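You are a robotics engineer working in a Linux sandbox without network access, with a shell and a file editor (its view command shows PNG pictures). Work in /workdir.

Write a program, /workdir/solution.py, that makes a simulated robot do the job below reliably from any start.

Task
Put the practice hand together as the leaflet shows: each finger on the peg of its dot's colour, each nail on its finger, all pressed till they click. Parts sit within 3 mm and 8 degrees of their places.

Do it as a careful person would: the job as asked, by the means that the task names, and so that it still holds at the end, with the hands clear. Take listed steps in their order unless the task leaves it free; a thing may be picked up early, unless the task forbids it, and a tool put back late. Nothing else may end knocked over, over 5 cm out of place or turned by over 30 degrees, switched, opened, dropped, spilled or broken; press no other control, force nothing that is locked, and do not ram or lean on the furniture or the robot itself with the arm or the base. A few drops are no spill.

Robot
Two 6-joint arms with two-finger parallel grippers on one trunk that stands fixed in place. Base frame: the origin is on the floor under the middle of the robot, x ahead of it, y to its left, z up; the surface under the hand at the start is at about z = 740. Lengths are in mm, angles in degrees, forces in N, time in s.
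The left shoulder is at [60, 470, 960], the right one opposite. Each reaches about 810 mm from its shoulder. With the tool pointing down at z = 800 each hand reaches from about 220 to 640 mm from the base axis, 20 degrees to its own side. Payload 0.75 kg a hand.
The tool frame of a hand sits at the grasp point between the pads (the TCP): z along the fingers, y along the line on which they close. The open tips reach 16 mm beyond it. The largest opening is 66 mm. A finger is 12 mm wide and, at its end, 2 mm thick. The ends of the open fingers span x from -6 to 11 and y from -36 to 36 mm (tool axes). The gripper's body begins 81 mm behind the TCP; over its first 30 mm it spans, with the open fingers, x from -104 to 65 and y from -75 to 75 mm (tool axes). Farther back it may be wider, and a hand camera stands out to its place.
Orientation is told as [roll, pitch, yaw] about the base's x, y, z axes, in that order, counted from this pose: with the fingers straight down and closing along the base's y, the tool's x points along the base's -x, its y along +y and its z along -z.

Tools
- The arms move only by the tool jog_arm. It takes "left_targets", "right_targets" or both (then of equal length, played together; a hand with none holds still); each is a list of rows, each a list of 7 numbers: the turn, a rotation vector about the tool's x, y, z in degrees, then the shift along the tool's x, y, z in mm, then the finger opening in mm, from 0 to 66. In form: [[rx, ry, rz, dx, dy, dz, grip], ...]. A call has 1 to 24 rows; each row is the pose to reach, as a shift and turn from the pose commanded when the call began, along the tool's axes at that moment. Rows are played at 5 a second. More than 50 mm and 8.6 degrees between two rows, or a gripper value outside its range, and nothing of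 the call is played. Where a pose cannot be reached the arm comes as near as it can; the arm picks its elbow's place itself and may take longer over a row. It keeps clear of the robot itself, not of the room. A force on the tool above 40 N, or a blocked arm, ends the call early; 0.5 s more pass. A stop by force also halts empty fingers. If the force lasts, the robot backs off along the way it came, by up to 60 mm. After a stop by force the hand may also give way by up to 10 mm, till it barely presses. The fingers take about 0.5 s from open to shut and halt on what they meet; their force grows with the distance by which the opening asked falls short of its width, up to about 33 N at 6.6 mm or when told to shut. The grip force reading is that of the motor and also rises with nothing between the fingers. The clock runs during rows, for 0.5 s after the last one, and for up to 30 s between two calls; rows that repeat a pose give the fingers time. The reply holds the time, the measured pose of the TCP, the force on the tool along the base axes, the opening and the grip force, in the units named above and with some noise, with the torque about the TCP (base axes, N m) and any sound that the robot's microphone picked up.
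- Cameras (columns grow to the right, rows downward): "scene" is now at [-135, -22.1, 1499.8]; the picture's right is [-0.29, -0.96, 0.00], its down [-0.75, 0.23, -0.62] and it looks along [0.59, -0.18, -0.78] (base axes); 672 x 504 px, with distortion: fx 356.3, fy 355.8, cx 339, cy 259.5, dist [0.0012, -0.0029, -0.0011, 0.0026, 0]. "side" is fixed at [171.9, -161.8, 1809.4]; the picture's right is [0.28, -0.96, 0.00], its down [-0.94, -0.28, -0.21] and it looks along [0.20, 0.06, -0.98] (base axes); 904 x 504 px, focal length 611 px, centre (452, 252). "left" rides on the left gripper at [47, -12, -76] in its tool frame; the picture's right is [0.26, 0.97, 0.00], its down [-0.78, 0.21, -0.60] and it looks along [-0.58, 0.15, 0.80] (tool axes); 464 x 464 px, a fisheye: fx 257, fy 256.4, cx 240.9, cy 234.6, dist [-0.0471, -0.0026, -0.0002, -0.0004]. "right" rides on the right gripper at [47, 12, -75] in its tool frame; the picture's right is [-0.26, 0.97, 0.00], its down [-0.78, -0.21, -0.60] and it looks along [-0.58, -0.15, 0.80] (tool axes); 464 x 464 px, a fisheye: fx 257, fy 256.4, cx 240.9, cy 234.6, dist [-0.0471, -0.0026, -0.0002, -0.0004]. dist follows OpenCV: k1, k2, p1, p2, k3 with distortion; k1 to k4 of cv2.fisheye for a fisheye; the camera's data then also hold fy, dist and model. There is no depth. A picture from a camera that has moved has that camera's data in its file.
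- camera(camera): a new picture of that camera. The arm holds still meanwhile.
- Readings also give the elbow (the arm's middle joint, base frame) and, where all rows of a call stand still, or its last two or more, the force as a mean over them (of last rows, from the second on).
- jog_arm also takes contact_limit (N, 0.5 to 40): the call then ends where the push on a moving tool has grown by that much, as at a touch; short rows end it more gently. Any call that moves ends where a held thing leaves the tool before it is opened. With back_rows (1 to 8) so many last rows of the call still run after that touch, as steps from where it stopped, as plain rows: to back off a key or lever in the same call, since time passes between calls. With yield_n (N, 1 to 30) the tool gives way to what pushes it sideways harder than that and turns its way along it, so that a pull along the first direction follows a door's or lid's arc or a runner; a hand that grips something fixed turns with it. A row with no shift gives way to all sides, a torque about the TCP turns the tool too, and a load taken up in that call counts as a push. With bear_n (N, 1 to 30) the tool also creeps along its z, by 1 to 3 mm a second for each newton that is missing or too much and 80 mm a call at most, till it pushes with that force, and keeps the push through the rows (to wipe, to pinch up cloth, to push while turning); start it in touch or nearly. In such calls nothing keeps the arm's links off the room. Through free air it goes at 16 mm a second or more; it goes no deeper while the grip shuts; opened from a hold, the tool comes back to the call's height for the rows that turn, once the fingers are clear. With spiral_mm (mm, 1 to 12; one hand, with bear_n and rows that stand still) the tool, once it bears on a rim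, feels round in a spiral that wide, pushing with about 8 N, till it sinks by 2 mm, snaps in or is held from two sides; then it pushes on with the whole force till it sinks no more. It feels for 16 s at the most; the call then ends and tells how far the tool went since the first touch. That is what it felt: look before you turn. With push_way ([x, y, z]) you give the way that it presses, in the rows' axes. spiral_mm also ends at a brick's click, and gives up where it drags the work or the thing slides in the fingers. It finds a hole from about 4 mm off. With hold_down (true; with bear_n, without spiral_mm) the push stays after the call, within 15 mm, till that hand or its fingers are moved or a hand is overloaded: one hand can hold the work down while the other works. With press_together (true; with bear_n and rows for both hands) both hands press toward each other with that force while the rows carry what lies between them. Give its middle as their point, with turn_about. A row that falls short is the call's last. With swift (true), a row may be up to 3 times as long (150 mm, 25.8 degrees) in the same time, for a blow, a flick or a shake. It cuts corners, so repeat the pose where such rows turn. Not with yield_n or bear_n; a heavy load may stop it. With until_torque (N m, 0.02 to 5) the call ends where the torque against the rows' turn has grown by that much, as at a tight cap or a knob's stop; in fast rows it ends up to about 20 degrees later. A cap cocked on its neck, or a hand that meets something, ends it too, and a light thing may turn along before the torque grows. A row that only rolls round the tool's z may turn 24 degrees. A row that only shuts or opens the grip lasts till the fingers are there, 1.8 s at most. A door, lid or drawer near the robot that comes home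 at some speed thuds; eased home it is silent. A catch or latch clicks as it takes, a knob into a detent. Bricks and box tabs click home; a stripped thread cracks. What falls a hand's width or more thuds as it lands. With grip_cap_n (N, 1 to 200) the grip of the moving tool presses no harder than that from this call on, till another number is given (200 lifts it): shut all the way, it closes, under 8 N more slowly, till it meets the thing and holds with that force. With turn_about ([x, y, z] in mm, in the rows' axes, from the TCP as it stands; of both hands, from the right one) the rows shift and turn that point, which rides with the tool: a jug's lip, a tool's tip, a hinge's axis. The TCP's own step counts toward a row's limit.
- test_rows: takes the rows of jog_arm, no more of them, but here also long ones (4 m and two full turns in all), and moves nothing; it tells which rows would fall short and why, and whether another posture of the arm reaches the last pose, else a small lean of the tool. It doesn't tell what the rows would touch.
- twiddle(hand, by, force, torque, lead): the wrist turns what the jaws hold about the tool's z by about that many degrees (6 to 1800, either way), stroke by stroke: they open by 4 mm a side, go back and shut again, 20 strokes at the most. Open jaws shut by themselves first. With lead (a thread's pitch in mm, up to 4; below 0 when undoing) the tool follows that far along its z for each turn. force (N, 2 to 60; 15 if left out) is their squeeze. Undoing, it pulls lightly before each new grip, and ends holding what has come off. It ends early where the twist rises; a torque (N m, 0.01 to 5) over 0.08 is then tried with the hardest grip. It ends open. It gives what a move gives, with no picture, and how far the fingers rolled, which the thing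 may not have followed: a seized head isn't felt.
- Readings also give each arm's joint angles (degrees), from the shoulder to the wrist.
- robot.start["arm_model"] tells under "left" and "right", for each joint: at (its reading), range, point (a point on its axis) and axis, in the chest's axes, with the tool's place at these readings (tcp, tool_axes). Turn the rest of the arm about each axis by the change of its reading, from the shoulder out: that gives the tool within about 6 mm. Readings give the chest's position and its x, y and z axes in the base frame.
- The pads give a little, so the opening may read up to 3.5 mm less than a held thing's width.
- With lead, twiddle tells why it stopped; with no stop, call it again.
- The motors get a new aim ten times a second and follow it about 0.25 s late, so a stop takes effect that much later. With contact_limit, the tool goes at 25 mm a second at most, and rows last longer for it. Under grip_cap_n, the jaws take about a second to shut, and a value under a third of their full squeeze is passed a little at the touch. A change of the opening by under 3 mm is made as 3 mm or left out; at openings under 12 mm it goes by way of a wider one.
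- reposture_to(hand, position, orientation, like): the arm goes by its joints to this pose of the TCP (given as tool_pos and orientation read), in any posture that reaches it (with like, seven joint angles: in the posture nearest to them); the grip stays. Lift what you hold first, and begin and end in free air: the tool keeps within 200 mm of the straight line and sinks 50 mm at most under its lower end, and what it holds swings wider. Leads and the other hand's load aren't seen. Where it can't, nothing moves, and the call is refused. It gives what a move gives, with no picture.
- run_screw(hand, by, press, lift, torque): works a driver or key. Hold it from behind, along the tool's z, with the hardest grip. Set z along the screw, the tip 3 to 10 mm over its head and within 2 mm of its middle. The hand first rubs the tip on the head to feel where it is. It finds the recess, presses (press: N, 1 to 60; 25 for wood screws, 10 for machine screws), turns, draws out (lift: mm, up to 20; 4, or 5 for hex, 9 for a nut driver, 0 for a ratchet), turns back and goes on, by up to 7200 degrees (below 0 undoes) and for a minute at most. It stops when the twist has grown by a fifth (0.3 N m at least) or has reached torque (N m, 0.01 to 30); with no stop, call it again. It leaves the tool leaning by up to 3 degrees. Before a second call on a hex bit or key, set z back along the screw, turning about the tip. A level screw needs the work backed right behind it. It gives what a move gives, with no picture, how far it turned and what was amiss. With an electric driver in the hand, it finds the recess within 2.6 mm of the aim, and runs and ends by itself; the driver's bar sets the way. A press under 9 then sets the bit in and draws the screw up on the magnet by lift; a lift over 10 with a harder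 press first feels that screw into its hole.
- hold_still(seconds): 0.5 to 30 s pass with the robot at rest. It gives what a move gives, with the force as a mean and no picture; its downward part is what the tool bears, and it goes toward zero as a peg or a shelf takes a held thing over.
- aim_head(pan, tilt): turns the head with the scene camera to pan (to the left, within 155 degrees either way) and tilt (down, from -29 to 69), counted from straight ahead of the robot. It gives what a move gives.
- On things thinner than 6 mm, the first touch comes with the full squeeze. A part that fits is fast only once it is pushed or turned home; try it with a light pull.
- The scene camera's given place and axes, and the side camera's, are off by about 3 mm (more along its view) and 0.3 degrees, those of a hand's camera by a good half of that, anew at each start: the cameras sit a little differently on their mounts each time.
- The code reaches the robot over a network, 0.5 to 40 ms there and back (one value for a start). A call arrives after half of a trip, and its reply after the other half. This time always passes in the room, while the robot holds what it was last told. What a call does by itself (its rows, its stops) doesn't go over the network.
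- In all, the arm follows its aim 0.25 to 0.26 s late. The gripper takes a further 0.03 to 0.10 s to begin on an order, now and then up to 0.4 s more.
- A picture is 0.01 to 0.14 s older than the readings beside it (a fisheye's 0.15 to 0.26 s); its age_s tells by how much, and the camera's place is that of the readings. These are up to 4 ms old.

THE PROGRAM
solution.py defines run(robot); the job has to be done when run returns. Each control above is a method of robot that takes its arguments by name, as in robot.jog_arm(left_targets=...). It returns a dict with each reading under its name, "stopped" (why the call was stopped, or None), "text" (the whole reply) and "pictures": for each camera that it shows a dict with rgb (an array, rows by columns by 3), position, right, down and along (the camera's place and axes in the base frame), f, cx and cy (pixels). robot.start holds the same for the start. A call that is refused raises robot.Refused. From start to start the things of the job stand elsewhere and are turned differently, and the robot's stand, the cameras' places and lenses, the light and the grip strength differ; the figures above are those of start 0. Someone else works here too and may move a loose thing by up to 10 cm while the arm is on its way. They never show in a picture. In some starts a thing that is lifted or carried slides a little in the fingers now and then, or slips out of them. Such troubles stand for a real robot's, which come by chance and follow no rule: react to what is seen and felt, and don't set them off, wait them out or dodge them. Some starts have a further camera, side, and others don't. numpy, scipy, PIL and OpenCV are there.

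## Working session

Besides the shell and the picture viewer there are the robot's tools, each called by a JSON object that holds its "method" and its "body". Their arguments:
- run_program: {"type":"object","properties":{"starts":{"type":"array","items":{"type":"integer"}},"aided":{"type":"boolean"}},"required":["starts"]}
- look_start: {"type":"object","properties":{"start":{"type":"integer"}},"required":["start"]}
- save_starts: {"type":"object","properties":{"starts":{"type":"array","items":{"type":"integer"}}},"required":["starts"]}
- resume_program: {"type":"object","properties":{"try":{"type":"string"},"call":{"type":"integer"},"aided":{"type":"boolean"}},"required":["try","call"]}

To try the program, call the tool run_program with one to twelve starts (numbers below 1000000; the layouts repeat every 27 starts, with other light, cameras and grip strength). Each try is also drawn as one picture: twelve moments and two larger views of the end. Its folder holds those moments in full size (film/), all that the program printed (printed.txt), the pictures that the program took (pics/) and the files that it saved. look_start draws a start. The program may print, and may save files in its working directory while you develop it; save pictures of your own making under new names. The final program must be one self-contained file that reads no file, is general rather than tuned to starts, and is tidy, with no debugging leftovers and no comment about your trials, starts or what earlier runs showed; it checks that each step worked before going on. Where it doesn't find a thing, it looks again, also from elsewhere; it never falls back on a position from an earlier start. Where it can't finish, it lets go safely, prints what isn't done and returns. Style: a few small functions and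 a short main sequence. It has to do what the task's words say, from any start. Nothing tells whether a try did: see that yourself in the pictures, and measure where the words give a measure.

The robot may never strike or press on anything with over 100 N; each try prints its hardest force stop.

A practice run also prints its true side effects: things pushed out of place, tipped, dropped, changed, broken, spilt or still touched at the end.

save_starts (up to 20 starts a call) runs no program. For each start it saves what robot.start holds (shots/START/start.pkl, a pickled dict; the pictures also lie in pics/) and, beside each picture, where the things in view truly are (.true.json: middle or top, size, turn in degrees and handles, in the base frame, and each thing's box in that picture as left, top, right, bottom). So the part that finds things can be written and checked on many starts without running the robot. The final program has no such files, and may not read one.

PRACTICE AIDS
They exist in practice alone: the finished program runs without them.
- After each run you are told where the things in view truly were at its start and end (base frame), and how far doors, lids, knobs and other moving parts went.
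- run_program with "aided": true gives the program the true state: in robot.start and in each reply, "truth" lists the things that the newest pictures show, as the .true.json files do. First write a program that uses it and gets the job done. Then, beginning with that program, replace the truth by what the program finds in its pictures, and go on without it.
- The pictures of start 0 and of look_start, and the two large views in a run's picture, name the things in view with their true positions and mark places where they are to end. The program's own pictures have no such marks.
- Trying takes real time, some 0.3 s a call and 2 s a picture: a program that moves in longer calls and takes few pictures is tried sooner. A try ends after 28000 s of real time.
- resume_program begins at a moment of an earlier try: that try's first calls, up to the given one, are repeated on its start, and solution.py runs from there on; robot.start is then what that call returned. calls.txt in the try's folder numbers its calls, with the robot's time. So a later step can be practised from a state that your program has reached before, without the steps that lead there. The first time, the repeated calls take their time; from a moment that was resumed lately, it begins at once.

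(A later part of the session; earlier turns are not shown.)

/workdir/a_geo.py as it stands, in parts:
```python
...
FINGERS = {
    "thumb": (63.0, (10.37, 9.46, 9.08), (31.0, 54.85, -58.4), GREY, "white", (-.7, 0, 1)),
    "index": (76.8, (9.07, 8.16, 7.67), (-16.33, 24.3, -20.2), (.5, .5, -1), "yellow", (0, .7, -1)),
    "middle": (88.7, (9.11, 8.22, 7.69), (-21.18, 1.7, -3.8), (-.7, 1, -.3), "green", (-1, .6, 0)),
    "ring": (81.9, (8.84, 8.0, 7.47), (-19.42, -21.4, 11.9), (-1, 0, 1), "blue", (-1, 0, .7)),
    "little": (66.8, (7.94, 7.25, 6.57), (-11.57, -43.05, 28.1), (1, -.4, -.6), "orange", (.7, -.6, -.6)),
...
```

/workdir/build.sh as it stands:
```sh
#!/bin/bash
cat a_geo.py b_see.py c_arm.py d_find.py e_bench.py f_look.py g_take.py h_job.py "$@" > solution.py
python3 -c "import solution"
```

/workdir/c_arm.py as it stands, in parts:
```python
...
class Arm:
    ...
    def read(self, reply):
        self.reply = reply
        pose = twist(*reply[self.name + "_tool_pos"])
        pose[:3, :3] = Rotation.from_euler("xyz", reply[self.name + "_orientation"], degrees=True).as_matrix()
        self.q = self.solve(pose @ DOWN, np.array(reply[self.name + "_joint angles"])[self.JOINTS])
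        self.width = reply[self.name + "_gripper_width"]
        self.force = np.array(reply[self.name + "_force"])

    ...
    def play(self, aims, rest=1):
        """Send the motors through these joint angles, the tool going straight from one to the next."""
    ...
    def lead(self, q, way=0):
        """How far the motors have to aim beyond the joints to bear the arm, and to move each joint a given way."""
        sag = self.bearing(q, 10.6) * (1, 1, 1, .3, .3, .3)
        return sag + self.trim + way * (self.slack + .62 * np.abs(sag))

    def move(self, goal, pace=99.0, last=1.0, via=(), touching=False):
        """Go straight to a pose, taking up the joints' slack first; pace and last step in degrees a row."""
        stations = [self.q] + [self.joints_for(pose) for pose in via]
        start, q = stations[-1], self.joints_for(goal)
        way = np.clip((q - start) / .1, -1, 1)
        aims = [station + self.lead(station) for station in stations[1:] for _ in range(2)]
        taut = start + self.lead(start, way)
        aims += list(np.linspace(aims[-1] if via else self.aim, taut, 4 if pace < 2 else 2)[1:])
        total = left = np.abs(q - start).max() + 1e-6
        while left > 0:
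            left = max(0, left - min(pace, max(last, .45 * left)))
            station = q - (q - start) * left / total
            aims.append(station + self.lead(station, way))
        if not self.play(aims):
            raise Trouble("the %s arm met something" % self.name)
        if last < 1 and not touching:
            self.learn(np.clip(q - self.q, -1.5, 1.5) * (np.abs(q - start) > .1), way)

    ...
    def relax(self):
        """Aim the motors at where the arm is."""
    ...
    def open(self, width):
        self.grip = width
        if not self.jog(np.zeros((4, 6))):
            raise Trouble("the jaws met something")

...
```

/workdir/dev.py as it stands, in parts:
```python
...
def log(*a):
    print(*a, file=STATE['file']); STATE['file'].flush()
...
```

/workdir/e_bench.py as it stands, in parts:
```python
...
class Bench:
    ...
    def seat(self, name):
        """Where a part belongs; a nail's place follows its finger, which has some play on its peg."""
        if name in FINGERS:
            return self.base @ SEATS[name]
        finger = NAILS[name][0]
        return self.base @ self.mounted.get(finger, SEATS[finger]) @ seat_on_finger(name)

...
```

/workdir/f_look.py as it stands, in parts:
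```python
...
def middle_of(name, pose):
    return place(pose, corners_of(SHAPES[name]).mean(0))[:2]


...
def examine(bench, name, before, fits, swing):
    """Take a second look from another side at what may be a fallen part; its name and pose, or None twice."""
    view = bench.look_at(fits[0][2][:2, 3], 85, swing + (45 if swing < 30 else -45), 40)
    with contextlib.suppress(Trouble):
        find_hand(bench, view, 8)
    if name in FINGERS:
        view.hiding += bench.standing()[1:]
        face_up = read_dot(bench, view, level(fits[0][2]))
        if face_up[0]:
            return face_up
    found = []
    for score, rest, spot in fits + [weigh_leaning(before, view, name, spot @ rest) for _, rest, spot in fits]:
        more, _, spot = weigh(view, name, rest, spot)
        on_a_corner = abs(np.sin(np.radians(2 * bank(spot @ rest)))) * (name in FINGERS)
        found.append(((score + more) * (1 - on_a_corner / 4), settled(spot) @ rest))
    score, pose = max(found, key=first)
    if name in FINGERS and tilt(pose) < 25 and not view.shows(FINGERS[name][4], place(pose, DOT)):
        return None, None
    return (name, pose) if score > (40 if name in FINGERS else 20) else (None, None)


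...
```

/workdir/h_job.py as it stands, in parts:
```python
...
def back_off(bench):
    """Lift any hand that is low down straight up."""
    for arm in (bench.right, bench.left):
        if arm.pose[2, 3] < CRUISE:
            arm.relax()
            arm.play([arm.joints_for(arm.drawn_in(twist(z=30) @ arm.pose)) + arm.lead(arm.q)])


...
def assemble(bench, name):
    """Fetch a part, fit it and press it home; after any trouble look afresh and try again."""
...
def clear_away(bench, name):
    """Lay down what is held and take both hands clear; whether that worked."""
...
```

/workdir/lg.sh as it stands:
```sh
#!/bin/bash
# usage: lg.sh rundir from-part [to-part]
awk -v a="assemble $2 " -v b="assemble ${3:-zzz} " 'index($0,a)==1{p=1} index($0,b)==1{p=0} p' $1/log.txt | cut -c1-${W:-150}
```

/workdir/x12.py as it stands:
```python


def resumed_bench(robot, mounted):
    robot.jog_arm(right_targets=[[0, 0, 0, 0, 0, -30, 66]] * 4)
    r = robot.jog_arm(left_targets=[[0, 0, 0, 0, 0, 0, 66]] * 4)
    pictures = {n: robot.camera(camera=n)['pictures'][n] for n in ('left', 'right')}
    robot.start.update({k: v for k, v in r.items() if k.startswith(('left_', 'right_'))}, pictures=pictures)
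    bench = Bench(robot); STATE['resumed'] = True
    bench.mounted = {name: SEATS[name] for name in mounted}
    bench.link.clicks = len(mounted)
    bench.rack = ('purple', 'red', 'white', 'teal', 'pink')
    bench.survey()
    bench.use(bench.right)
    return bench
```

```bash
cd /workdir && grep -E "^   at|dragplan|   plan |TROUBLE|width|RESULT|heard|push_out|mv rise|reach" runs/072_start2092/log.txt | sed -e 's/want.*//' | cut -c1-200; W=130 ./lg.sh runs/064_start2089 purple | grep -nE "^assemble|TROUBLE|DROP|^   at" | head -12; cat runs/064_start2089/calls.txt | wc -l
```

```text
   at [186.2 -59.9 741.5   0.    0.   93.8] [([184.0, -104.0, 748.0], 7.0, 0)]
push_out middle call 19 clock 341.7 real 32
   dragplan right [ 189.5 -137.9  762.5   41.9   21.1   68.1] way [56.38 20.52  0.  ]
       23 ['move', 'move'] [191.5, -144.4, 770.8] F [1.4, 0.7, 1.8] w 0.0 ['right hand out of reach, approached as far as the arm can: row 6 (row 6: the arm would meet the robo']
         mv push_out r miss [5.89 1.01 6.14] st 434 
         mv push_out r miss [ 2.46 -2.78  4.81] st 487 
         mv rise r miss [ 0.7  -2.72  2.53] st 486 
   at [185.9 -59.8 740.8   0.    0.   93.8] [([184.0, -104.0, 748.0], 7.0, 0)]
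push_out middle call 30 clock 372.1 real 57
   dragplan right [ 186.6 -138.7  765.8    0.   -53.   180. ] way [56.38 20.52  0.  ]
       35 ['move', 'move'] [194.1, -146.5, 778.2] F [0.5, -0.5, 0.6] w 0.0 ['right hand out of reach, approached as far as the arm can: row 5 (row 5: the arm would meet the robo']
         mv push_out r miss [10.85 -0.43  9.68] st 444 
         mv push_out r miss [ 8.55 -3.12  9.49] st 497 
         mv rise r miss [ 6.9  -2.53  7.75] st 499 
   at [185.8 -59.9 741.2   0.    0.   93.9] [([184.0, -104.0, 748.0], 7.0, 0)]
push_out middle call 42 clock 405.3 real 82
   dragplan right [ 191.2 -140.9  762.9  -46.    -0.   -60. ] way [56.38 20.52  0.  ]
         mv push_out r miss [-2.02  1.86  3.59] st 479 
         mv push_out r miss [-4.53 -1.14  2.56] st 528 
         mv rise r miss [-1.21 -1.96 -2.1 ] st 526 
   at [202.5 -45.2 740.3   0.    0.  117.5] [([217.0, -85.0, 748.0], 31.0, 0)]
   plan right cost 2.8 tool [ 238.6 -111.2  757.4   -8.    30.   -62.5] open 30.0 release [280.4 -90.8 757.2   1.2  29.7 -85.4] lie [280.  -15.7 740.    0.    0.   90. ]
   width 15.5 off [-0.6  -0.36  0.04  0.03  0.    0.33]
   at [276.4 -15.1 740.8   0.    0.   94.1] [([275.0, -61.0, 748.0], 8.0, 0)]
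   width 17.4 off [-0.4  -0.    0.03  0.01 -0.08  0.1 ]
       112 ['press', 'press_home'] [388.7, -251.0, 787.0] F [0.2, -0.6, 31.2] w 0.0 ['heard: snap']
         mv rise r miss [-0.78 -0.69 -0.25] st 405 
RESULT True
1:assemble purple call 1004 clock 2027.1 real 1606
23:DROP purple height 11 [2.04 0.17]
24:TROUBLE it slipped out of the jaws call 1019
52:   at [ 286.2 -348.2  744.2 -180.     0.   101.9] [([285.0, -350.0, 745.0], -156.0, 180)]
53:   at [ 286.2 -348.2  744.2 -180.     0.   101.9] [([285.0, -350.0, 745.0], -156.0, 180)]
55:TROUBLE no hand can bring it to a better place call 1032
80:   at [ 286.3 -348.1  744.2  180.     0.   101.5] [([285.0, -350.0, 745.0], -156.0, 180)]
81:   at [ 286.3 -348.1  744.2  180.     0.   101.5] [([285.0, -350.0, 745.0], -156.0, 180)]
83:TROUBLE no hand can bring it to a better place call 1043
108:   at [ 285.1 -349.2  744.2  180.     0.   101.6] [([285.0, -350.0, 745.0], -156.0, 180)]
109:   at [ 285.1 -349.2  744.2  180.     0.   101.6] [([285.0, -350.0, 745.0], -156.0, 180)]
129:TROUBLE the right arm met something call 1066
1199
```

```bash
cd /workdir && grep -c "out of reach" runs/05*/log.txt runs/06*/log.txt | grep -v ":0"; grep -h "out of reach" runs/05*/log.txt runs/06[0-4]*/log.txt | sed 's/.*hand out of reach/ /' | sed 's/[0-9]\+/N/g' | sort | uniq -c; grep -h -A1 "out of reach" runs/05*/log.txt runs/06[0-4]*/log.txt | sed 's/want.*//' | cut -c1-150 | head -40; grep -n "met something" -B6 runs/064_start2089/log.txt | sed 's/want.*//'| cut -c1-220 | head -40
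```

```text
runs/064_start2081/log.txt:2
runs/064_start2089/log.txt:1
runs/069_start2092/log.txt:5
      3  , approached as far as the arm can: row N (row N: joint N at its end (N is at']
       712 ['move', 'move'] [279.9, -125.3, 859.5] F [3.1, 6.2, -3.1] w 65.8 ['right hand out of reach, approached as far as the arm can: row 3 (row 3
       713 ['move', 'move'] [278.1, -123.9, 862.1] F [-0.7, -2.2, 1.4] w 65.8 ['right hand out of reach, approached as far as the arm can: row 3 (row 
         mv travel r miss [16.5  63.68  6.97] st 352 
--
       150 ['move', 'move'] [305.6, -112.2, 860.7] F [2.8, 7.3, -2.9] w 65.8 ['right hand out of reach, approached as far as the arm can: row 2 (row 2
         mv travel r miss [50.54 50.7  10.87] st 370 
1352-   [189] refit other 0.98 n66 [ 0.98 -0.11  0.05 -0.01 -0.01  4.19]
1353-   [189] refit other 0.95 n66 [ 0.19 -0.12  0.92 -0.03 -2.13 -0.12]
1354-take_hold right call 807 clock 1622.0 real 1295
1355-         mv creep r miss [ 0.19 -0.57 -0.29] st 239 
1356-         mv take_hold r miss [-0.02 -0.57  1.38] st 239 
1357-       810 ['open', 'take_hold'] [274.3, -365.0, 756.6] F [1.7, 2.0, 1.8] w 21.3 ['stopped in row 1 (right hand): the force on the tool passed its limit at 40 N (the readings are from']
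1358:TROUBLE the jaws met something call 811
--
1816-         mv creep r miss [-2.78 -0.22  0.71] st 258 
1817-         mv creep r miss [-2.61 -0.19  0.7 ] st 258 
1818-         mv creep r miss [-2.47 -0.28  0.61] st 258 
1819-         mv creep r miss [-2.51 -0.19  0.7 ] st 258 
1820-         mv creep r miss [-2.55 -0.2   0.69] st 258 
1821-       1065 ['move', 'move'] [285.4, -351.8, 760.5] F [-1.6, -0.3, 10.7] w 37.0 ['stopped in row 8 (right hand): the force on the tool passed its limit at 41 N (the readings are from']
1822:TROUBLE the right arm met something call 1066
```

```bash
cd /workdir && python3 - <<'E'
def sub(f, a, b):
    s = open(f).read(); assert s.count(a) == 1, (f, a, s.count(a)); open(f, 'w').write(s.replace(a, b))
sub('c_arm.py', '''        if last < 1 and not touching:
''', '''        if "out of reach" in self.reply["text"]:
            self.aim = self.q + self.lead(self.q)
        elif last < 1 and not touching:
''')
sub('h_job.py', '''            arm.relax()
            arm.play([arm.joints_for''', '''            with contextlib.suppress(Trouble):
                arm.relax()
            arm.play([arm.joints_for''')
E
cat > x18.py <<'E'


def main(robot):
    bench = resumed_bench(robot, [*FINGERS, 'white', 'pink', 'red', 'teal'])
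    bench.last_seen['purple'] = middle_of('purple', bench.seat('purple'))
    log('RESULT', assemble(bench, 'purple'))
    clear_away(bench, 'purple')
E
./build.sh dev.py x12.py x18.py; grep -nE "^assemble|^DROP|RESULT" runs/064_start2080/log.txt | cut -c1-80;  grep -E "TROUBLE" runs/064_start2080/log.txt | grep -v "base is not" | tr '\n' ';' | sed 's/TROUBLE //g' | cut -c1-1500
```

```text
3:assemble thumb call 4 clock 1.5 real 2
85:DROP thumb height 37 [-9.82  6.02]
200:assemble index call 134 clock 255.5 real 207
263:DROP index height 37 [-4.62 -2.  ]
376:assemble middle call 243 clock 472.8 real 387
438:DROP middle height 40 [-10.56   3.69]
621:assemble ring call 401 clock 797.2 real 646
688:DROP ring height 34 [ 0.13 -3.73]
826:assemble little call 531 clock 1068.0 real 879
860:DROP little height 36 [-12.18  -5.06]
938:assemble white call 599 clock 1192.4 real 984
960:DROP white height 26 [ 1.6  -1.32]
2335:assemble pink call 1259 clock 3672.9 real 3927
2723:assemble red call 1482 clock 4123.3 real 4286
3021:assemble teal call 1651 clock 4467.8 real 4546
3044:DROP teal height 29 [-3.86 -2.51]
3246:assemble purple call 1787 clock 4744.1 real 4781
3471:assemble white call 1883 clock 4950.1 real 4945
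4633:assemble purple call 2407 clock 6875.2 real 7123
it slipped out of the jaws call 66;it slipped out of the jaws call 177;it slipped out of the jaws call 286;it slipped out of the jaws call 326;it slipped out of the jaws call 448;it slipped out of the jaws call 552;it slipped out of the jaws call 614;it is not to be seen call 712;it is not to be seen call 771;no hand can bring it to a better place call 834;it is not to be seen call 954;it is not to be seen call 1041;it is not to be seen call 1182;it is not to be seen call 1258;it slipped out of the jaws call 1272;the jaws do not get round it call 1291;the jaws do not get round it call 1321;the right arm met something call 1342;it slipped out of the jaws call 1496;it slipped out of the jaws call 1524;it slipped out of the jaws call 1667;it slipped out of the jaws call 1803;no hand can bring it to a better place call 1816;no hand can bring it to a better place call 1828;no hand can bring it to a better place call 1839;no hand can bring it to a better place call 1849;no hand can bring it to a better place call 1860;no hand can bring it to a better place call 1869;no hand can bring it to a better place call 1882;it is not to be seen call 1954;no hand can bring it to a better place call 1965;it is not to be seen call 2094;it is not to be seen call 2166;it is not to be seen call 2269;it is not where it was call 2334;it is not to be seen call 2397;no hand can bring it to a better place call 2406;no hand can bring it to a better place call 2411;no hand can bring it to a better place 
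```

{"method": "resume_program", "body": {"try": "064_start2089", "call": 1032, "aided": true}}

```text
start 2089: the program ran to its end; ended at 2437 s after 178 calls; force stops 1, the hardest at 40 N; side effects: none; picture: runs/073_start2089/film.png
truly, at the start (base frame, mm): practice thumb middle [462.0, -66.0, 748.0], turned -90.0 degrees; red false nail middle [354.0, -639.0, 768.0], turned -16.0 degrees; practice index finger middle [593.0, 63.0, 748.0], turned 9.0 degrees; pink false nail middle [321.0, -524.0, 768.0], turned -54.0 degrees; practice middle finger middle [398.0, 49.0, 748.0], turned -2.0 degrees; white false nail middle [342.0, -601.0, 768.0], turned -70.0 degrees; practice ring finger middle [551.0, -126.0, 748.0], turned -78.0 degrees; purple false nail middle [364.0, -677.0, 768.0], turned -86.0 degrees; practice little finger middle [415.0, 171.0, 748.0], turned 50.0 degrees; teal false nail middle [332.0, -562.0, 768.0], turned -102.0 degrees; practice hand base middle [420.0, -300.0, 766.0], turned -90.0 degrees
truly, at the end (base frame, mm): practice thumb middle [434.0, -221.0, 762.0], turned -87.0 degrees; red false nail middle [420.0, -199.0, 764.0], turned -87.0 degrees; practice index finger middle [368.0, -264.0, 762.0], turned -90.0 degrees; pink false nail middle [336.0, -253.0, 764.0], turned -91.0 degrees; practice middle finger middle [356.0, -297.0, 762.0], turned -90.0 degrees; white false nail middle [315.0, -294.0, 764.0], turned -90.0 degrees; practice ring finger middle [362.0, -331.0, 762.0], turned -89.0 degrees; purple false nail middle [326.0, -339.0, 764.0], turned -90.0 degrees; practice little finger middle [380.0, -359.0, 762.0], turned -89.0 degrees; teal false nail middle [355.0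, -372.0, 764.0], turned -90.0 degrees; nail holder middle [348.0, -599.0, 755.0], turned -74.0 degrees
```

```bash
cd /workdir; grep -E "^   at|dragplan|   plan |TROUBLE|width|RESULT|heard|push_out|reach|stopped" runs/073_start2089/log.txt | sed -e 's/want.*//' | cut -c1-210; mkdir -p old/v13 && cp a_geo.py b_see.py c_arm.py d_find.py e_bench.py f_look.py g_take.py h_job.py old/v13/
```

```text
   at [ 285.  -347.3  744.2  180.     0.   101.7] [([285.0, -350.0, 745.0], -156.0, 180)]
   at [ 285.  -347.3  744.2  180.     0.   101.7] [([285.0, -350.0, 745.0], -156.0, 180)]
push_out purple call 21 clock 2113.5 real 1652
   dragplan right [ 287.8 -333.1  757.8    0.     0.     0. ] way [-10.42 -59.09   0.  ]
         mv push_out r miss [0.71 0.48 0.82] st 266 
         mv push_out r miss [1.03 2.61 1.06] st 231 
   at [ 282.3 -399.6  744.2 -180.     0.    93.7] [([282.0, -403.0, 745.0], -164.0, 180)]
   at [ 282.3 -399.6  744.2 -180.     0.    93.7] [([282.0, -403.0, 745.0], -164.0, 180)]
   plan right cost 1.0 tool [ 285.9 -404.4  756.3    0.     0.     3.7] open 37.3 release [ 383.3 -479.4  757.     0.     0.    -0. ] lie [ 380.  -474.4  744.9  180.     0.    90. ]
   width 26.9 off [ 0.87  1.79 -0.53  0.01  0.25 -0.19]
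   at [ 380.2 -473.4  744.2 -180.     0.    90.9] [([380.0, -477.0, 745.0], -167.0, 180)]
   at [ 380.2 -473.4  744.2 -180.     0.    90.9] [([380.0, -477.0, 745.0], -167.0, 180)]
   plan right cost 3.2 tool [ 389.7 -478.2  755.    -0.    30.     0.9] open 37.3 release [ 426.  -571.4  761.2   -0.   -60.   120. ] lie [ 416.2 -564.6  751.8   90.     0.  -150. ]
   width 26.9 off [-0.31 -0.05 -1.04  0.05 -0.22  0.24]
   at [ 411.6 -565.6  747.7   90.     0.  -151. ] [([417.0, -562.0, 748.0], 31.0, 90)]
   at [ 411.6 -565.6  747.7   90.     0.  -151. ] [([417.0, -562.0, 748.0], 31.0, 90)]
   plan right cost 1.3 tool [ 413.9 -559.5  761.4    0.     0.   119. ] open 37.3 release [ 443.6 -687.3  758.3   -0.   -45.   120. ] lie [ 435.9 -684.1  745.6   45.     0.  -150. ]
   width 26.9 off [ 0.54 -0.48  0.09  0.01  0.05 -0.  ]
TROUBLE the base is not where it was call 98
   at [ 433.5 -683.6  746.1   46.6   -6.  -149.7] [([439.0, -681.0, 745.0], 105.0, 45)]
   at [ 433.5 -683.6  746.1   46.6   -6.  -149.7] [([439.0, -681.0, 745.0], 105.0, 45)]
   plan right cost 1.3 tool [ 435.8 -677.6  760.     0.     0.   120.3] open 37.3 release [ 443.6 -686.8  759.4    7.   -45.8  110.6] lie [ 435.  -682.9  747.3    0.    -9.  -150. ]
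   width 26.9 off [-0.01  0.11  0.05  0.02 -0.11 -0.02]
TROUBLE the base is not where it was call 120
   at [ 435.1 -679.2  747.3    0.   -22.  -154.8] [([440.0, -676.0, 744.0], 104.0, 22)]
   at [ 435.1 -679.2  747.3    0.   -22.  -154.8] [([440.0, -676.0, 744.0], 104.0, 22)]
   width 14.3 off [-0.57  0.61 -0.14 -0.13 -0.14 -0.05]
       167 ['press', 'press_home'] [332.0, -340.0, 786.0] F [2.0, 1.5, 22.7] w 0.0 ['heard: snap']
RESULT True
```

```bash
cd /workdir && cat build.sh && ./build.sh && wc solution.py && awk 'length>120' solution.py | head && python3 -c "import ast;ast.parse(open('solution.py').read())" && cat solution.py | head -420
```

```text
#!/bin/bash
cat a_geo.py b_see.py c_arm.py d_find.py e_bench.py f_look.py g_take.py h_job.py "$@" > solution.py
python3 -c "import solution"
 1627 10127 78025 solution.py
"""Put the practice hand together: five fingers on their pegs, then five nails.

The head's camera finds things roughly; their exact poses come from fitting
their outlines to the hand cameras' pictures. The right hand fits every part.
A part that is out of its reach, or does not lie face up, is first laid down
anew. A part counts as done when it is seen in its seat and has been heard to
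click. Poses are 4 x 4 matrices, lengths mm, angles degrees, forces N.
"""
import collections
import contextlib
import functools
import itertools

import cv2
import numpy as np
from numpy.linalg import inv, norm
from scipy.optimize import least_squares
from scipy.spatial.transform import Rotation

TABLE = 740.0
PLATE = 14.0  # the top of the base's plate, over the table
PLATFORM = 180.0  # how far ahead the platform reaches that the robot stands on
PAD_X, TIP_Z = 3.3, 16.3  # the middle of the jaws' tips, in the tool frame
STRETCH = 585  # the farthest that a wrist works from its shoulder
UP = np.array([0, 0, 1.0])
DOWN = np.diag([-1.0, 1.0, -1.0, 1.0])  # the tool, pointing straight down


class Trouble(Exception):
    """A step did not work."""


class Slip(Trouble):
    """A held part was lost over a point of the table."""

    def __init__(self, where):
        super().__init__("it slipped out of the jaws")
        self.where = where


# ---------------------------------------------------------------- geometry

def twist(x=0, y=0, z=0, rx=0, ry=0, rz=0):
    """The pose with this shift and this rotation vector."""
    pose = np.eye(4)
    pose[:3, :3] = cv2.Rodrigues(np.radians([rx, ry, rz]))[0]
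    pose[:3, 3] = x, y, z
    return pose


def untwist(pose):
    return np.r_[pose[:3, 3], Rotation.from_matrix(pose[:3, :3]).as_rotvec(degrees=True)]


def place(pose, points):
    """Points carried by a pose, or by each of a stack of poses."""
    origin = pose[:3, 3] if pose.ndim == 2 else pose[:, None, :3, 3]
    return np.asarray(points, float) @ pose[..., :3, :3].swapaxes(-1, -2) + origin


def frame(axes, origin):
    pose = np.eye(4)
    u, _, v = np.linalg.svd(np.array(axes, float).T)
    pose[:3, :3], pose[:3, 3] = u @ v, origin
    return pose


def level(pose):
    return twist(*pose[:3, 3], rz=heading(pose))


def unit(v):
    return v / np.maximum(norm(v, axis=-1, keepdims=True), 1e-12)


def heading(pose):
    return np.degrees(np.arctan2(pose[1, 0], pose[0, 0]))


def tilt(pose):
    return np.degrees(np.arccos(np.clip(pose[2, 2], -1, 1)))


def bank(pose):
    """How far a thing is rolled about its length."""
    return np.degrees(np.arctan2(pose[2, 1], pose[2, 2]))


def wrap(angle):
    return (angle + 180) % 360 - 180


def first(row):
    return row[0]


# ------------------------------------------------------------------ shapes

GREY, SKIN = np.ones(3) / 3, np.array([1, 0, -1.0])

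# each of red, green and blue over their mean
COLOURS = {"white": (1.03, 1, .97), "yellow": (1.55, 1.22, .22), "green": (.62, 1.53, .85), "blue": (.5, .85, 1.65),
           "orange": (1.85, .82, .33), "pink": (1.36, .72, .91), "red": (1.93, .47, .59), "teal": (.33, 1.3, 1.36),
           "purple": (1, .6, 1.4), "skin": (1.3, .95, .74), "shade": (1.51, .92, .57)}
# length, half widths (root, nail bed, tip), seat on the plate (x, y, turn), peg colour, dot colour, its contrast
FINGERS = {
    "thumb": (63.0, (10.37, 9.46, 9.08), (31.0, 54.85, -58.4), GREY, "white", (-.7, 0, 1)),
    "index": (76.8, (9.07, 8.16, 7.67), (-16.33, 24.3, -20.2), (.5, .5, -1), "yellow", (0, .7, -1)),
    "middle": (88.7, (9.11, 8.22, 7.69), (-21.18, 1.7, -3.8), (-.7, 1, -.3), "green", (-1, .6, 0)),
    "ring": (81.9, (8.84, 8.0, 7.47), (-19.42, -21.4, 11.9), (-1, 0, 1), "blue", (-1, 0, .7)),
    "little": (66.8, (7.94, 7.25, 6.57), (-11.57, -43.05, 28.1), (1, -.4, -.6), "orange", (.7, -.6, -.6)),
}
# its finger, half width, contrast
NAILS = {
    "white": ("middle", 8.0, (-1, .8, 2)),
    "pink": ("index", 8.0, (.4, -1.4, 1)),
    "red": ("thumb", 9.27, (1, -.7, -.5)),
    "teal": ("little", 6.76, (-1, .5, .5)),
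    "purple": ("ring", 7.56, (.2, -1.3, 1.1)),
}
ROOT_TO_PEG, TIP_TO_SLOT, BED, TAB = 14.45, 12.1, 11.57, 6.3
DOT, NAIL_TOP = (-10.6, 0, 17.0), (-6, 0, 4)


class Piece:
    """A convex body, or a flat mark that faces one way.

    Its edge is sought where `colour` falls off; it hides pieces of no higher layer.
    """

    def __init__(self, corners, colour=None, layer=1.0, face=(0, 0, 0)):
        self.corners = np.vstack(corners).astype(float)
        self.colour = None if colour is None else np.array(colour, np.float32)
        self.layer, self.face = layer, np.array(face)

    def moved(self, pose, lift=0):
        return Piece([place(pose, self.corners)], self.colour, self.layer + lift, pose[:3, :3] @ self.face)

    def shows_to(self, eye):
        return not self.face.any() or unit(eye - self.corners[0]) @ self.face > .25


def at_height(outline, z):
    return np.c_[outline, np.full(len(outline), z)]


def across(x, section):
    """An outline in y and z, set at a given x."""
    return np.c_[np.zeros(len(section)) + x, section]


def oblong(a, b, z, radius=0):
    """A level rectangle with half sides a and b and rounded corners."""
    t = np.linspace(0, np.pi / 2, 6 if radius else 1)
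    corner = np.c_[a - radius + radius * np.cos(t), b - radius + radius * np.sin(t)]
    return at_height(np.vstack([corner * s for s in itertools.product((1, -1), repeat=2)]), z)


def oval(a, b, power=2):
    """An outline with half axes a and b; the higher the power, the squarer."""
    t = np.arange(32) * np.pi / 16
    circle = np.c_[np.cos(t), np.sin(t)]
    return np.sign(circle) * np.abs(circle) ** (2 / power) * (a, b)


def seat_on_base(name):
    if name in NAILS:
        return seat_on_base(NAILS[name][0]) @ seat_on_finger(name)
    x, y, turn = FINGERS[name][2]
    return twist(x, y, .9, rz=turn)


def seat_on_finger(name):
    return twist(TIP_TO_SLOT - FINGERS[NAILS[name][0]][0] - .45, 0, BED + .2)


def base_shape():
    """Origin: the middle of the plate's top; x towards the wrist."""
    palm = []
    # the palm's cross-sections: middle, half axes, and how they skew and bow along x
    for x, y, z, a, b, skew, bow in [
            (-19.2, -6.5, 7.8, 39.1, 5.1, 1.1, 9.8), (-9.8, -8.7, 8.0, 42.1, 13.5, 2.5, 2.6),
            (-7.8, -8.9, 8.1, 42.4, 17.2, 2.6, 3.6), (16.0, -8.2, 8.9, 44.7, 19.7, -1.0, -2.1),
            (40.4, -8.1, 10.1, 43.8, 21.1, 0.0, -4.9), (67.1, -6.7, 12.0, 39.5, 21.2, -1.5, -2.5),
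            (91.1, -4.1, 14.1, 28.1, 20.4, 1.0, -0.3)]:
        u, v = oval(1, b, 3.36).T
        palm.append(np.c_[x - skew * u + bow * u * u, y + a * u, np.maximum(z + v, 0)])
    wrist = oval(29.0, 19.2, 2.62) + (-4.2, 17.5)
    stump = [place(twist(x, y, z, rz=turn), across(0, oval(a, b, 3.53))) for x, y, z, a, b, turn in
             [(32.9, 53.5, 8.8, 10.5, 8.3, -58), (52.7, 19.3, 13.8, 21.9, 11.2, -46.3)]]
    pegs = [Piece([oblong(10.43, 2.42, -.9), oblong(10.43, 2.42, 7)], FINGERS[name][3])
            .moved(seat_on_base(name) @ twist(-ROOT_TO_PEG)) for name in FINGERS]
    return moved([Piece([oblong(125, 125, 0, 17.8), oblong(125, 125, -12, 17.8)], -GREY, 0),
                  Piece(palm, SKIN), Piece(stump, SKIN), Piece([across(75, wrist), across(116, wrist)], SKIN),
                  Piece([across(116, wrist * 1.04), across(124, wrist * 1.04)])], np.diag([.991] * 3 + [1])) + pegs


def finger_shape(name):
    """Origin: under the root; the tip lies towards -x."""
    length, (root, bed, tip), *_, dot = FINGERS[name]
    t = np.linspace(-np.pi / 2, np.pi / 2, 13)

    def ring(x, a, height, inset=0):
        return across(x, oval(a - inset, height / 2 - inset, 3.36) + (0, height / 2))

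    def plan(k, z):
        end = np.c_[-length + tip * (.954 - (k - .046) * np.cos(t)), tip * k * np.sin(t)]
        return at_height(np.vstack([end, [(22 - length, bed * k), (22 - length, -bed * k)]]), z)

    return [Piece([ring(0, root, 17.68, 1.2), ring(-1.5, root, 17.68), ring(19.5 - length, bed, 15.1)], SKIN),
            Piece([plan(.6, 0), plan(.9, 1.5), plan(1, 5), plan(1, BED - 1.44), plan(.915, BED)], SKIN),
            Piece([at_height(oval(4.07, 4.07), 0) + DOT], dot, 1.5, UP),
            Piece([oblong(3.62, 1.73, BED) + (TIP_TO_SLOT - length, 0, 0)], -GREY, 1.5, UP),
            Piece([oblong(11, 3.05, 0) - (15.3, 0, 0)], -GREY, 1.5, -UP)]


def nail_shape(name):
    """Origin: on the underside at the tab; x towards the finger's root."""
    _, half, colour = NAILS[name]
    shell = []
    # cross-sections: place, share of the full width, height
    for x, w, h in [(-19.2, .145, 2.19), (-18.4, .352, 3.35), (-16.1, .627, 4.19), (-11.6, .889, 4.17),
                    (-5.7, .997, 4.07), (.35, 1, 3.95), (5.35, .888, 3.48), (7.3, .676, 3.23), (8.1, .455, 1.96)]:
        shell += [across(x, oval(w * half, h - 1.54, 1.86)[:17] + (0, 1.54)), [(x, w * half, 0), (x, -w * half, 0)]]
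    return [Piece(shell, colour)]


def jaw_shape(width, colour=None):
    """Both jaws, in the tool frame."""
    jaw = np.array([(-1.8, 0, 16.3), (8.4, .1, 16.3), (0, 2, 16.3), (8, 2.6, 16.3), (16.7, 10.3, -19),
                    (17.8, 23.8, -32.8), (-26.9, 7.1, -52.6), (1.4, 50.6, -60.7), (29.2, 23.1, -48.9),
                    (16.3, 44.6, -49.3), (-12.4, 8.4, -76.9), (1.6, 30.7, -77.1), (16.1, 38.4, -64.5),
                    (15.9, 10.4, -33.1)]) + (0, width / 2, 0)
    return [Piece([part * (1, side, 1)], colour, 9) for side in (1, -1) for part in (jaw[:8], jaw[6:])]


@functools.lru_cache(99)
def gripper_points(opening):
    """Points all over the outside of the gripper and the wrist, in the tool frame."""
    jaws = [piece.corners for piece in jaw_shape(opening)[::2]]
    edges = [np.vstack(jaw[:4, None] + share * (jaw[4:] - jaw[:4, None]))
             for jaw in jaws for share in (.08, .17, .3, .6)]
    corners = np.array([(-104, 0), (-104, 45), (-40, 75), (40, 75), (65, 45), (65, 0)])
    body = np.vstack([*np.linspace(corners[:-1], corners[1:], 5, endpoint=False), corners[-1:]])
    half = np.vstack([at_height(body, -81), at_height(corners, -150), np.linspace((60, 3, -63), (60, 24, -63), 4)])
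    return np.vstack([*jaws, *edges, half, half * (1, -1, 1), at_height(oval(50, 50)[::4], -220)])


def moved(shape, pose, lift=0):
    return [piece.moved(pose, lift) for piece in shape]


def corners_of(shape):
    return np.vstack([piece.corners for piece in shape])


def loose_shape(name):
    """A part off its seat; a nail then shows its tab."""
    if name in FINGERS:
        return SHAPES[name]
    tab = [oblong(3.5, 1.6, 0), oblong(3.5, 1.6, -TAB)]
    shell = moved(SHAPES[name], np.diag([1.013] * 3 + [1]))
    return shell + [Piece(tab, GREY), Piece(tab, -shell[0].colour, 1.5, -UP)]


def lying(name, roll=0, pitch=0):
    """A part's pose over the middle of the spot that it lies on."""
    pose, corners = twist(ry=pitch) @ twist(rx=roll), corners_of(SHAPES[name])
    middle = place(pose, (corners.min(0) + corners.max(0)) / 2)
    return twist(*-middle[:2], -place(pose, corners_of(loose_shape(name)))[:, 2].min()) @ pose


def rests(name):
    """The ways that a part can come to lie; it can be fitted from the first."""
    if name in FINGERS:
        return [lying(name, roll) for roll in (0, 45, -45, 90, -90)] + [lying(name, 180, -4)]
    lean = np.degrees(np.arctan2(TAB, NAILS[name][1] - 1.6))
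    return [lying(name, *way) for way in ((0, -22), (lean, -6), (-lean, -6), (90, 0), (-90, 0), (180, 0), (0, -58))]


def holder_shape(rack):
    """The strip with its posts and the nails that are on them. Origin: on the middle post."""
    shape = [Piece([oblong(23.7, 104.6, -18.8)], GREY, 0), Piece([oblong(3, 110, -19) - (24, 0, 0)], None, 0)]
    for name, post in zip(rack, POSTS):
        top = nail_shape(name) if name else [Piece([oblong(3.6, 1.7, 0)], -GREY)]
        shape += moved([Piece([oblong(6, 4, -19), oblong(6, 4, 0)], None, .5)] + top, post)
    return shape


BASE = base_shape()
SHAPES = {**{name: finger_shape(name) for name in FINGERS}, **{name: nail_shape(name) for name in NAILS}}
SEATS = {name: seat_on_base(name) for name in SHAPES}
POSTS = [twist(y=y) for y in range(-80, 81, 40)]


# ------------------------------------------------------------------ seeing

def rim(points):
    """The points of a convex body that make up its outline, in order."""
    rays = unit(points)
    axis = unit(rays.mean(0))
    for _ in range(20):
        widest = rays[(rays @ axis).argmin()]
        if widest @ axis > .1:
            break
        axis = unit(axis + .2 * widest)
    side = unit(np.cross(axis, (.3, .5, .1)))
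    flat = points @ np.array([side, np.cross(axis, side)]).T / np.maximum(points @ axis, 1e-3)[:, None]
    return points[cv2.convexHull(flat.astype(np.float32), returnPoints=False)[:, 0]]


def cone(outline):
    """Inward normals of the planes through the camera and an outline's sides."""
    normals = unit(np.cross(outline, np.roll(outline, -1, 0)))
    return normals * np.sign((normals @ outline.mean(0)).sum())


class View:
    """A picture, the pose of its camera, and what is known to stand in its way."""

    def __init__(self, picture):
        self.pose = frame([picture[k] for k in ("right", "down", "along")], picture["position"])
        self.focal = np.array([picture["f"], picture.get("fy", picture["f"])])
        self.centre = np.array([picture["cx"], picture["cy"]])
        self.dist = np.array(picture.get("dist", np.zeros(5)), float)
        self.fisheye = picture.get("model") == "fisheye"
        self.hiding = []
        image = picture["rgb"].astype(np.float32)
        image *= 135 / max(30, np.percentile(image[::4, ::4].mean(2), 88))
        some = image[::4, ::4].reshape(-1, 3)
        light = some.mean(1)
        grey = some[(light > 45) & (light < 220) & (np.ptp(some, axis=1) < .25 * light)]
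        self.image = image / np.median(grey / grey.mean(1, keepdims=True), 0) if len(grey) > 50 else image

    def project(self, points):
        """Pixels of points given in the camera's frame."""
        k = self.dist
        if self.fisheye:
            r = norm(points[..., :2], axis=-1, keepdims=True) + 1e-12
            t = np.arctan2(r, points[..., 2:])
            flat = points[..., :2] / r * t * np.polyval([*k[3::-1], 1], t * t)
        else:
            flat = points[..., :2] / points[..., 2:]
            r = (flat * flat).sum(-1, keepdims=True)
            flat = flat * (np.polyval([k[4], k[1], k[0], 1], r) + 2 * flat @ k[[3, 2], None]) + r * k[[3, 2]]
        return flat * self.focal + self.centre

    def pixels(self, points):
        return self.project(place(inv(self.pose), points))

    def look_up(self, pixels, image=None):
        image = self.image if image is None else image
        return cv2.remap(image, pixels.astype(np.float32), None, cv2.INTER_LINEAR)

    def colours(self, point):
        """How far the colour at a point is from each of those that are known."""
        rgb = np.median(self.look_up(self.pixels(point + at_height(oval(1.5, 1.5), 0))[None])[0], 0) + 1
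        return {name: norm(rgb / rgb.mean() - colour) for name, colour in COLOURS.items()}

    def covers(self, shape, points, margin=0):
        """Which of these points lie within a shape's outline."""
        camera, covered = inv(self.pose), np.zeros(len(points), bool)
        for piece in moved(shape, camera):
            covered |= (place(camera, points) @ cone(rim(piece.corners)).T).min(1) > -margin
        return covered

    def shows(self, colour, point):
        """Whether a point is in plain view and has this colour."""
        distances = self.colours(point)
        return not self.covers(self.hiding, [point])[0] and min(distances, key=distances.get) == colour

    def in_sight(self, points, pixels):
        size = self.image.shape[1::-1]
        ahead = unit(points)[..., 2] > (.5 if self.fisheye else .1)
        return ahead & (pixels > 4).all(-1) & (pixels < np.subtract(size, 5)).all(-1)

    def outline(self, shape, pose, gap=3.0):
        """Unhidden points on a shape's outline: own coordinates, pixels, outward normals, colours."""
        camera, eye = inv(self.pose), place(inv(pose), self.pose[:3, 3])
        shape = [piece for piece in shape if piece.shows_to(eye)]
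        pieces = moved(shape, camera @ pose) + moved(self.hiding, camera)
        rims = [rim(piece.corners) for piece in pieces]
        cones = [cone(corners) for corners in rims]
        found = [(np.zeros((0, 3)), np.zeros((0, 2)), np.zeros((0, 2)), np.zeros((0, 3)))]
        for k, piece in enumerate(shape):
            if piece.colour is None:
                continue
            a, b = rims[k], np.roll(rims[k], -1, 0)
            arcs = np.arccos(np.clip((unit(a) * unit(b)).sum(1), -1, 1))
            ends = np.cumsum(arcs)
            count = max(8, int(ends[-1] * self.focal[0] / gap))
            along = (np.arange(count) + .5) * ends[-1] / count
            side = np.searchsorted(ends, along)
            left = ends[side] - along
            near_a = np.sin(left) / norm(a[side], axis=1)
            near_b = np.sin(arcs[side] - left) / norm(b[side], axis=1)
            points = a[side] + (near_b / (near_a + near_b))[:, None] * (b - a)[side]
            rays, inward = unit(points), cones[k][side]
            pixels = self.project(points)
            normals = unit(self.project(rays + 1e-3 * np.cross(inward, rays)) - pixels)[:, ::-1] * (1, -1)
            normals *= np.sign(((self.project(rays - 1e-3 * inward) - pixels) * normals).sum(1))[:, None]
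            seen = self.in_sight(points, pixels)
            for m, other in enumerate(pieces):
                if m != k and other.layer >= piece.layer:
                    seen &= (rays @ cones[m].T).min(1) < -(4 if other.layer > 8 else 2) / self.focal[0]
            found.append((place(inv(camera @ pose), points[seen]), pixels[seen], normals[seen],
                          np.tile(piece.colour, (seen.sum(), 1))))
        return [np.vstack(column) for column in zip(*found)]

    def edges(self, pixels, normals, colours, reach):
        """How far out along each normal the nearest clear edge lies, and whether there is one."""
        steps = np.arange(-reach - 1, reach + 1.01, .5)
        line = pixels[:, None] + steps[:, None] * normals[:, None]
        sideways = normals[:, None, ::-1] * (-1, 1)
        value = (sum(self.look_up(line + k * sideways) for k in (-1, 0, 1)) * colours[:, None]).sum(2) / 3
        fall, steps = (value[:, :-4] + value[:, 1:-3] - value[:, 3:-1] - value[:, 4:]) / 3, steps[2:-2]
        rows = np.arange(len(fall))
        best = np.clip((fall * np.exp(-.5 * (steps / reach) ** 2)).argmax(1), 1, len(steps) - 2)
        for _ in range(2):
            best = np.clip(best + fall[rows[:, None], best[:, None] + (-1, 0, 1)].argmax(1) - 1, 1, len(steps) - 2)
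```

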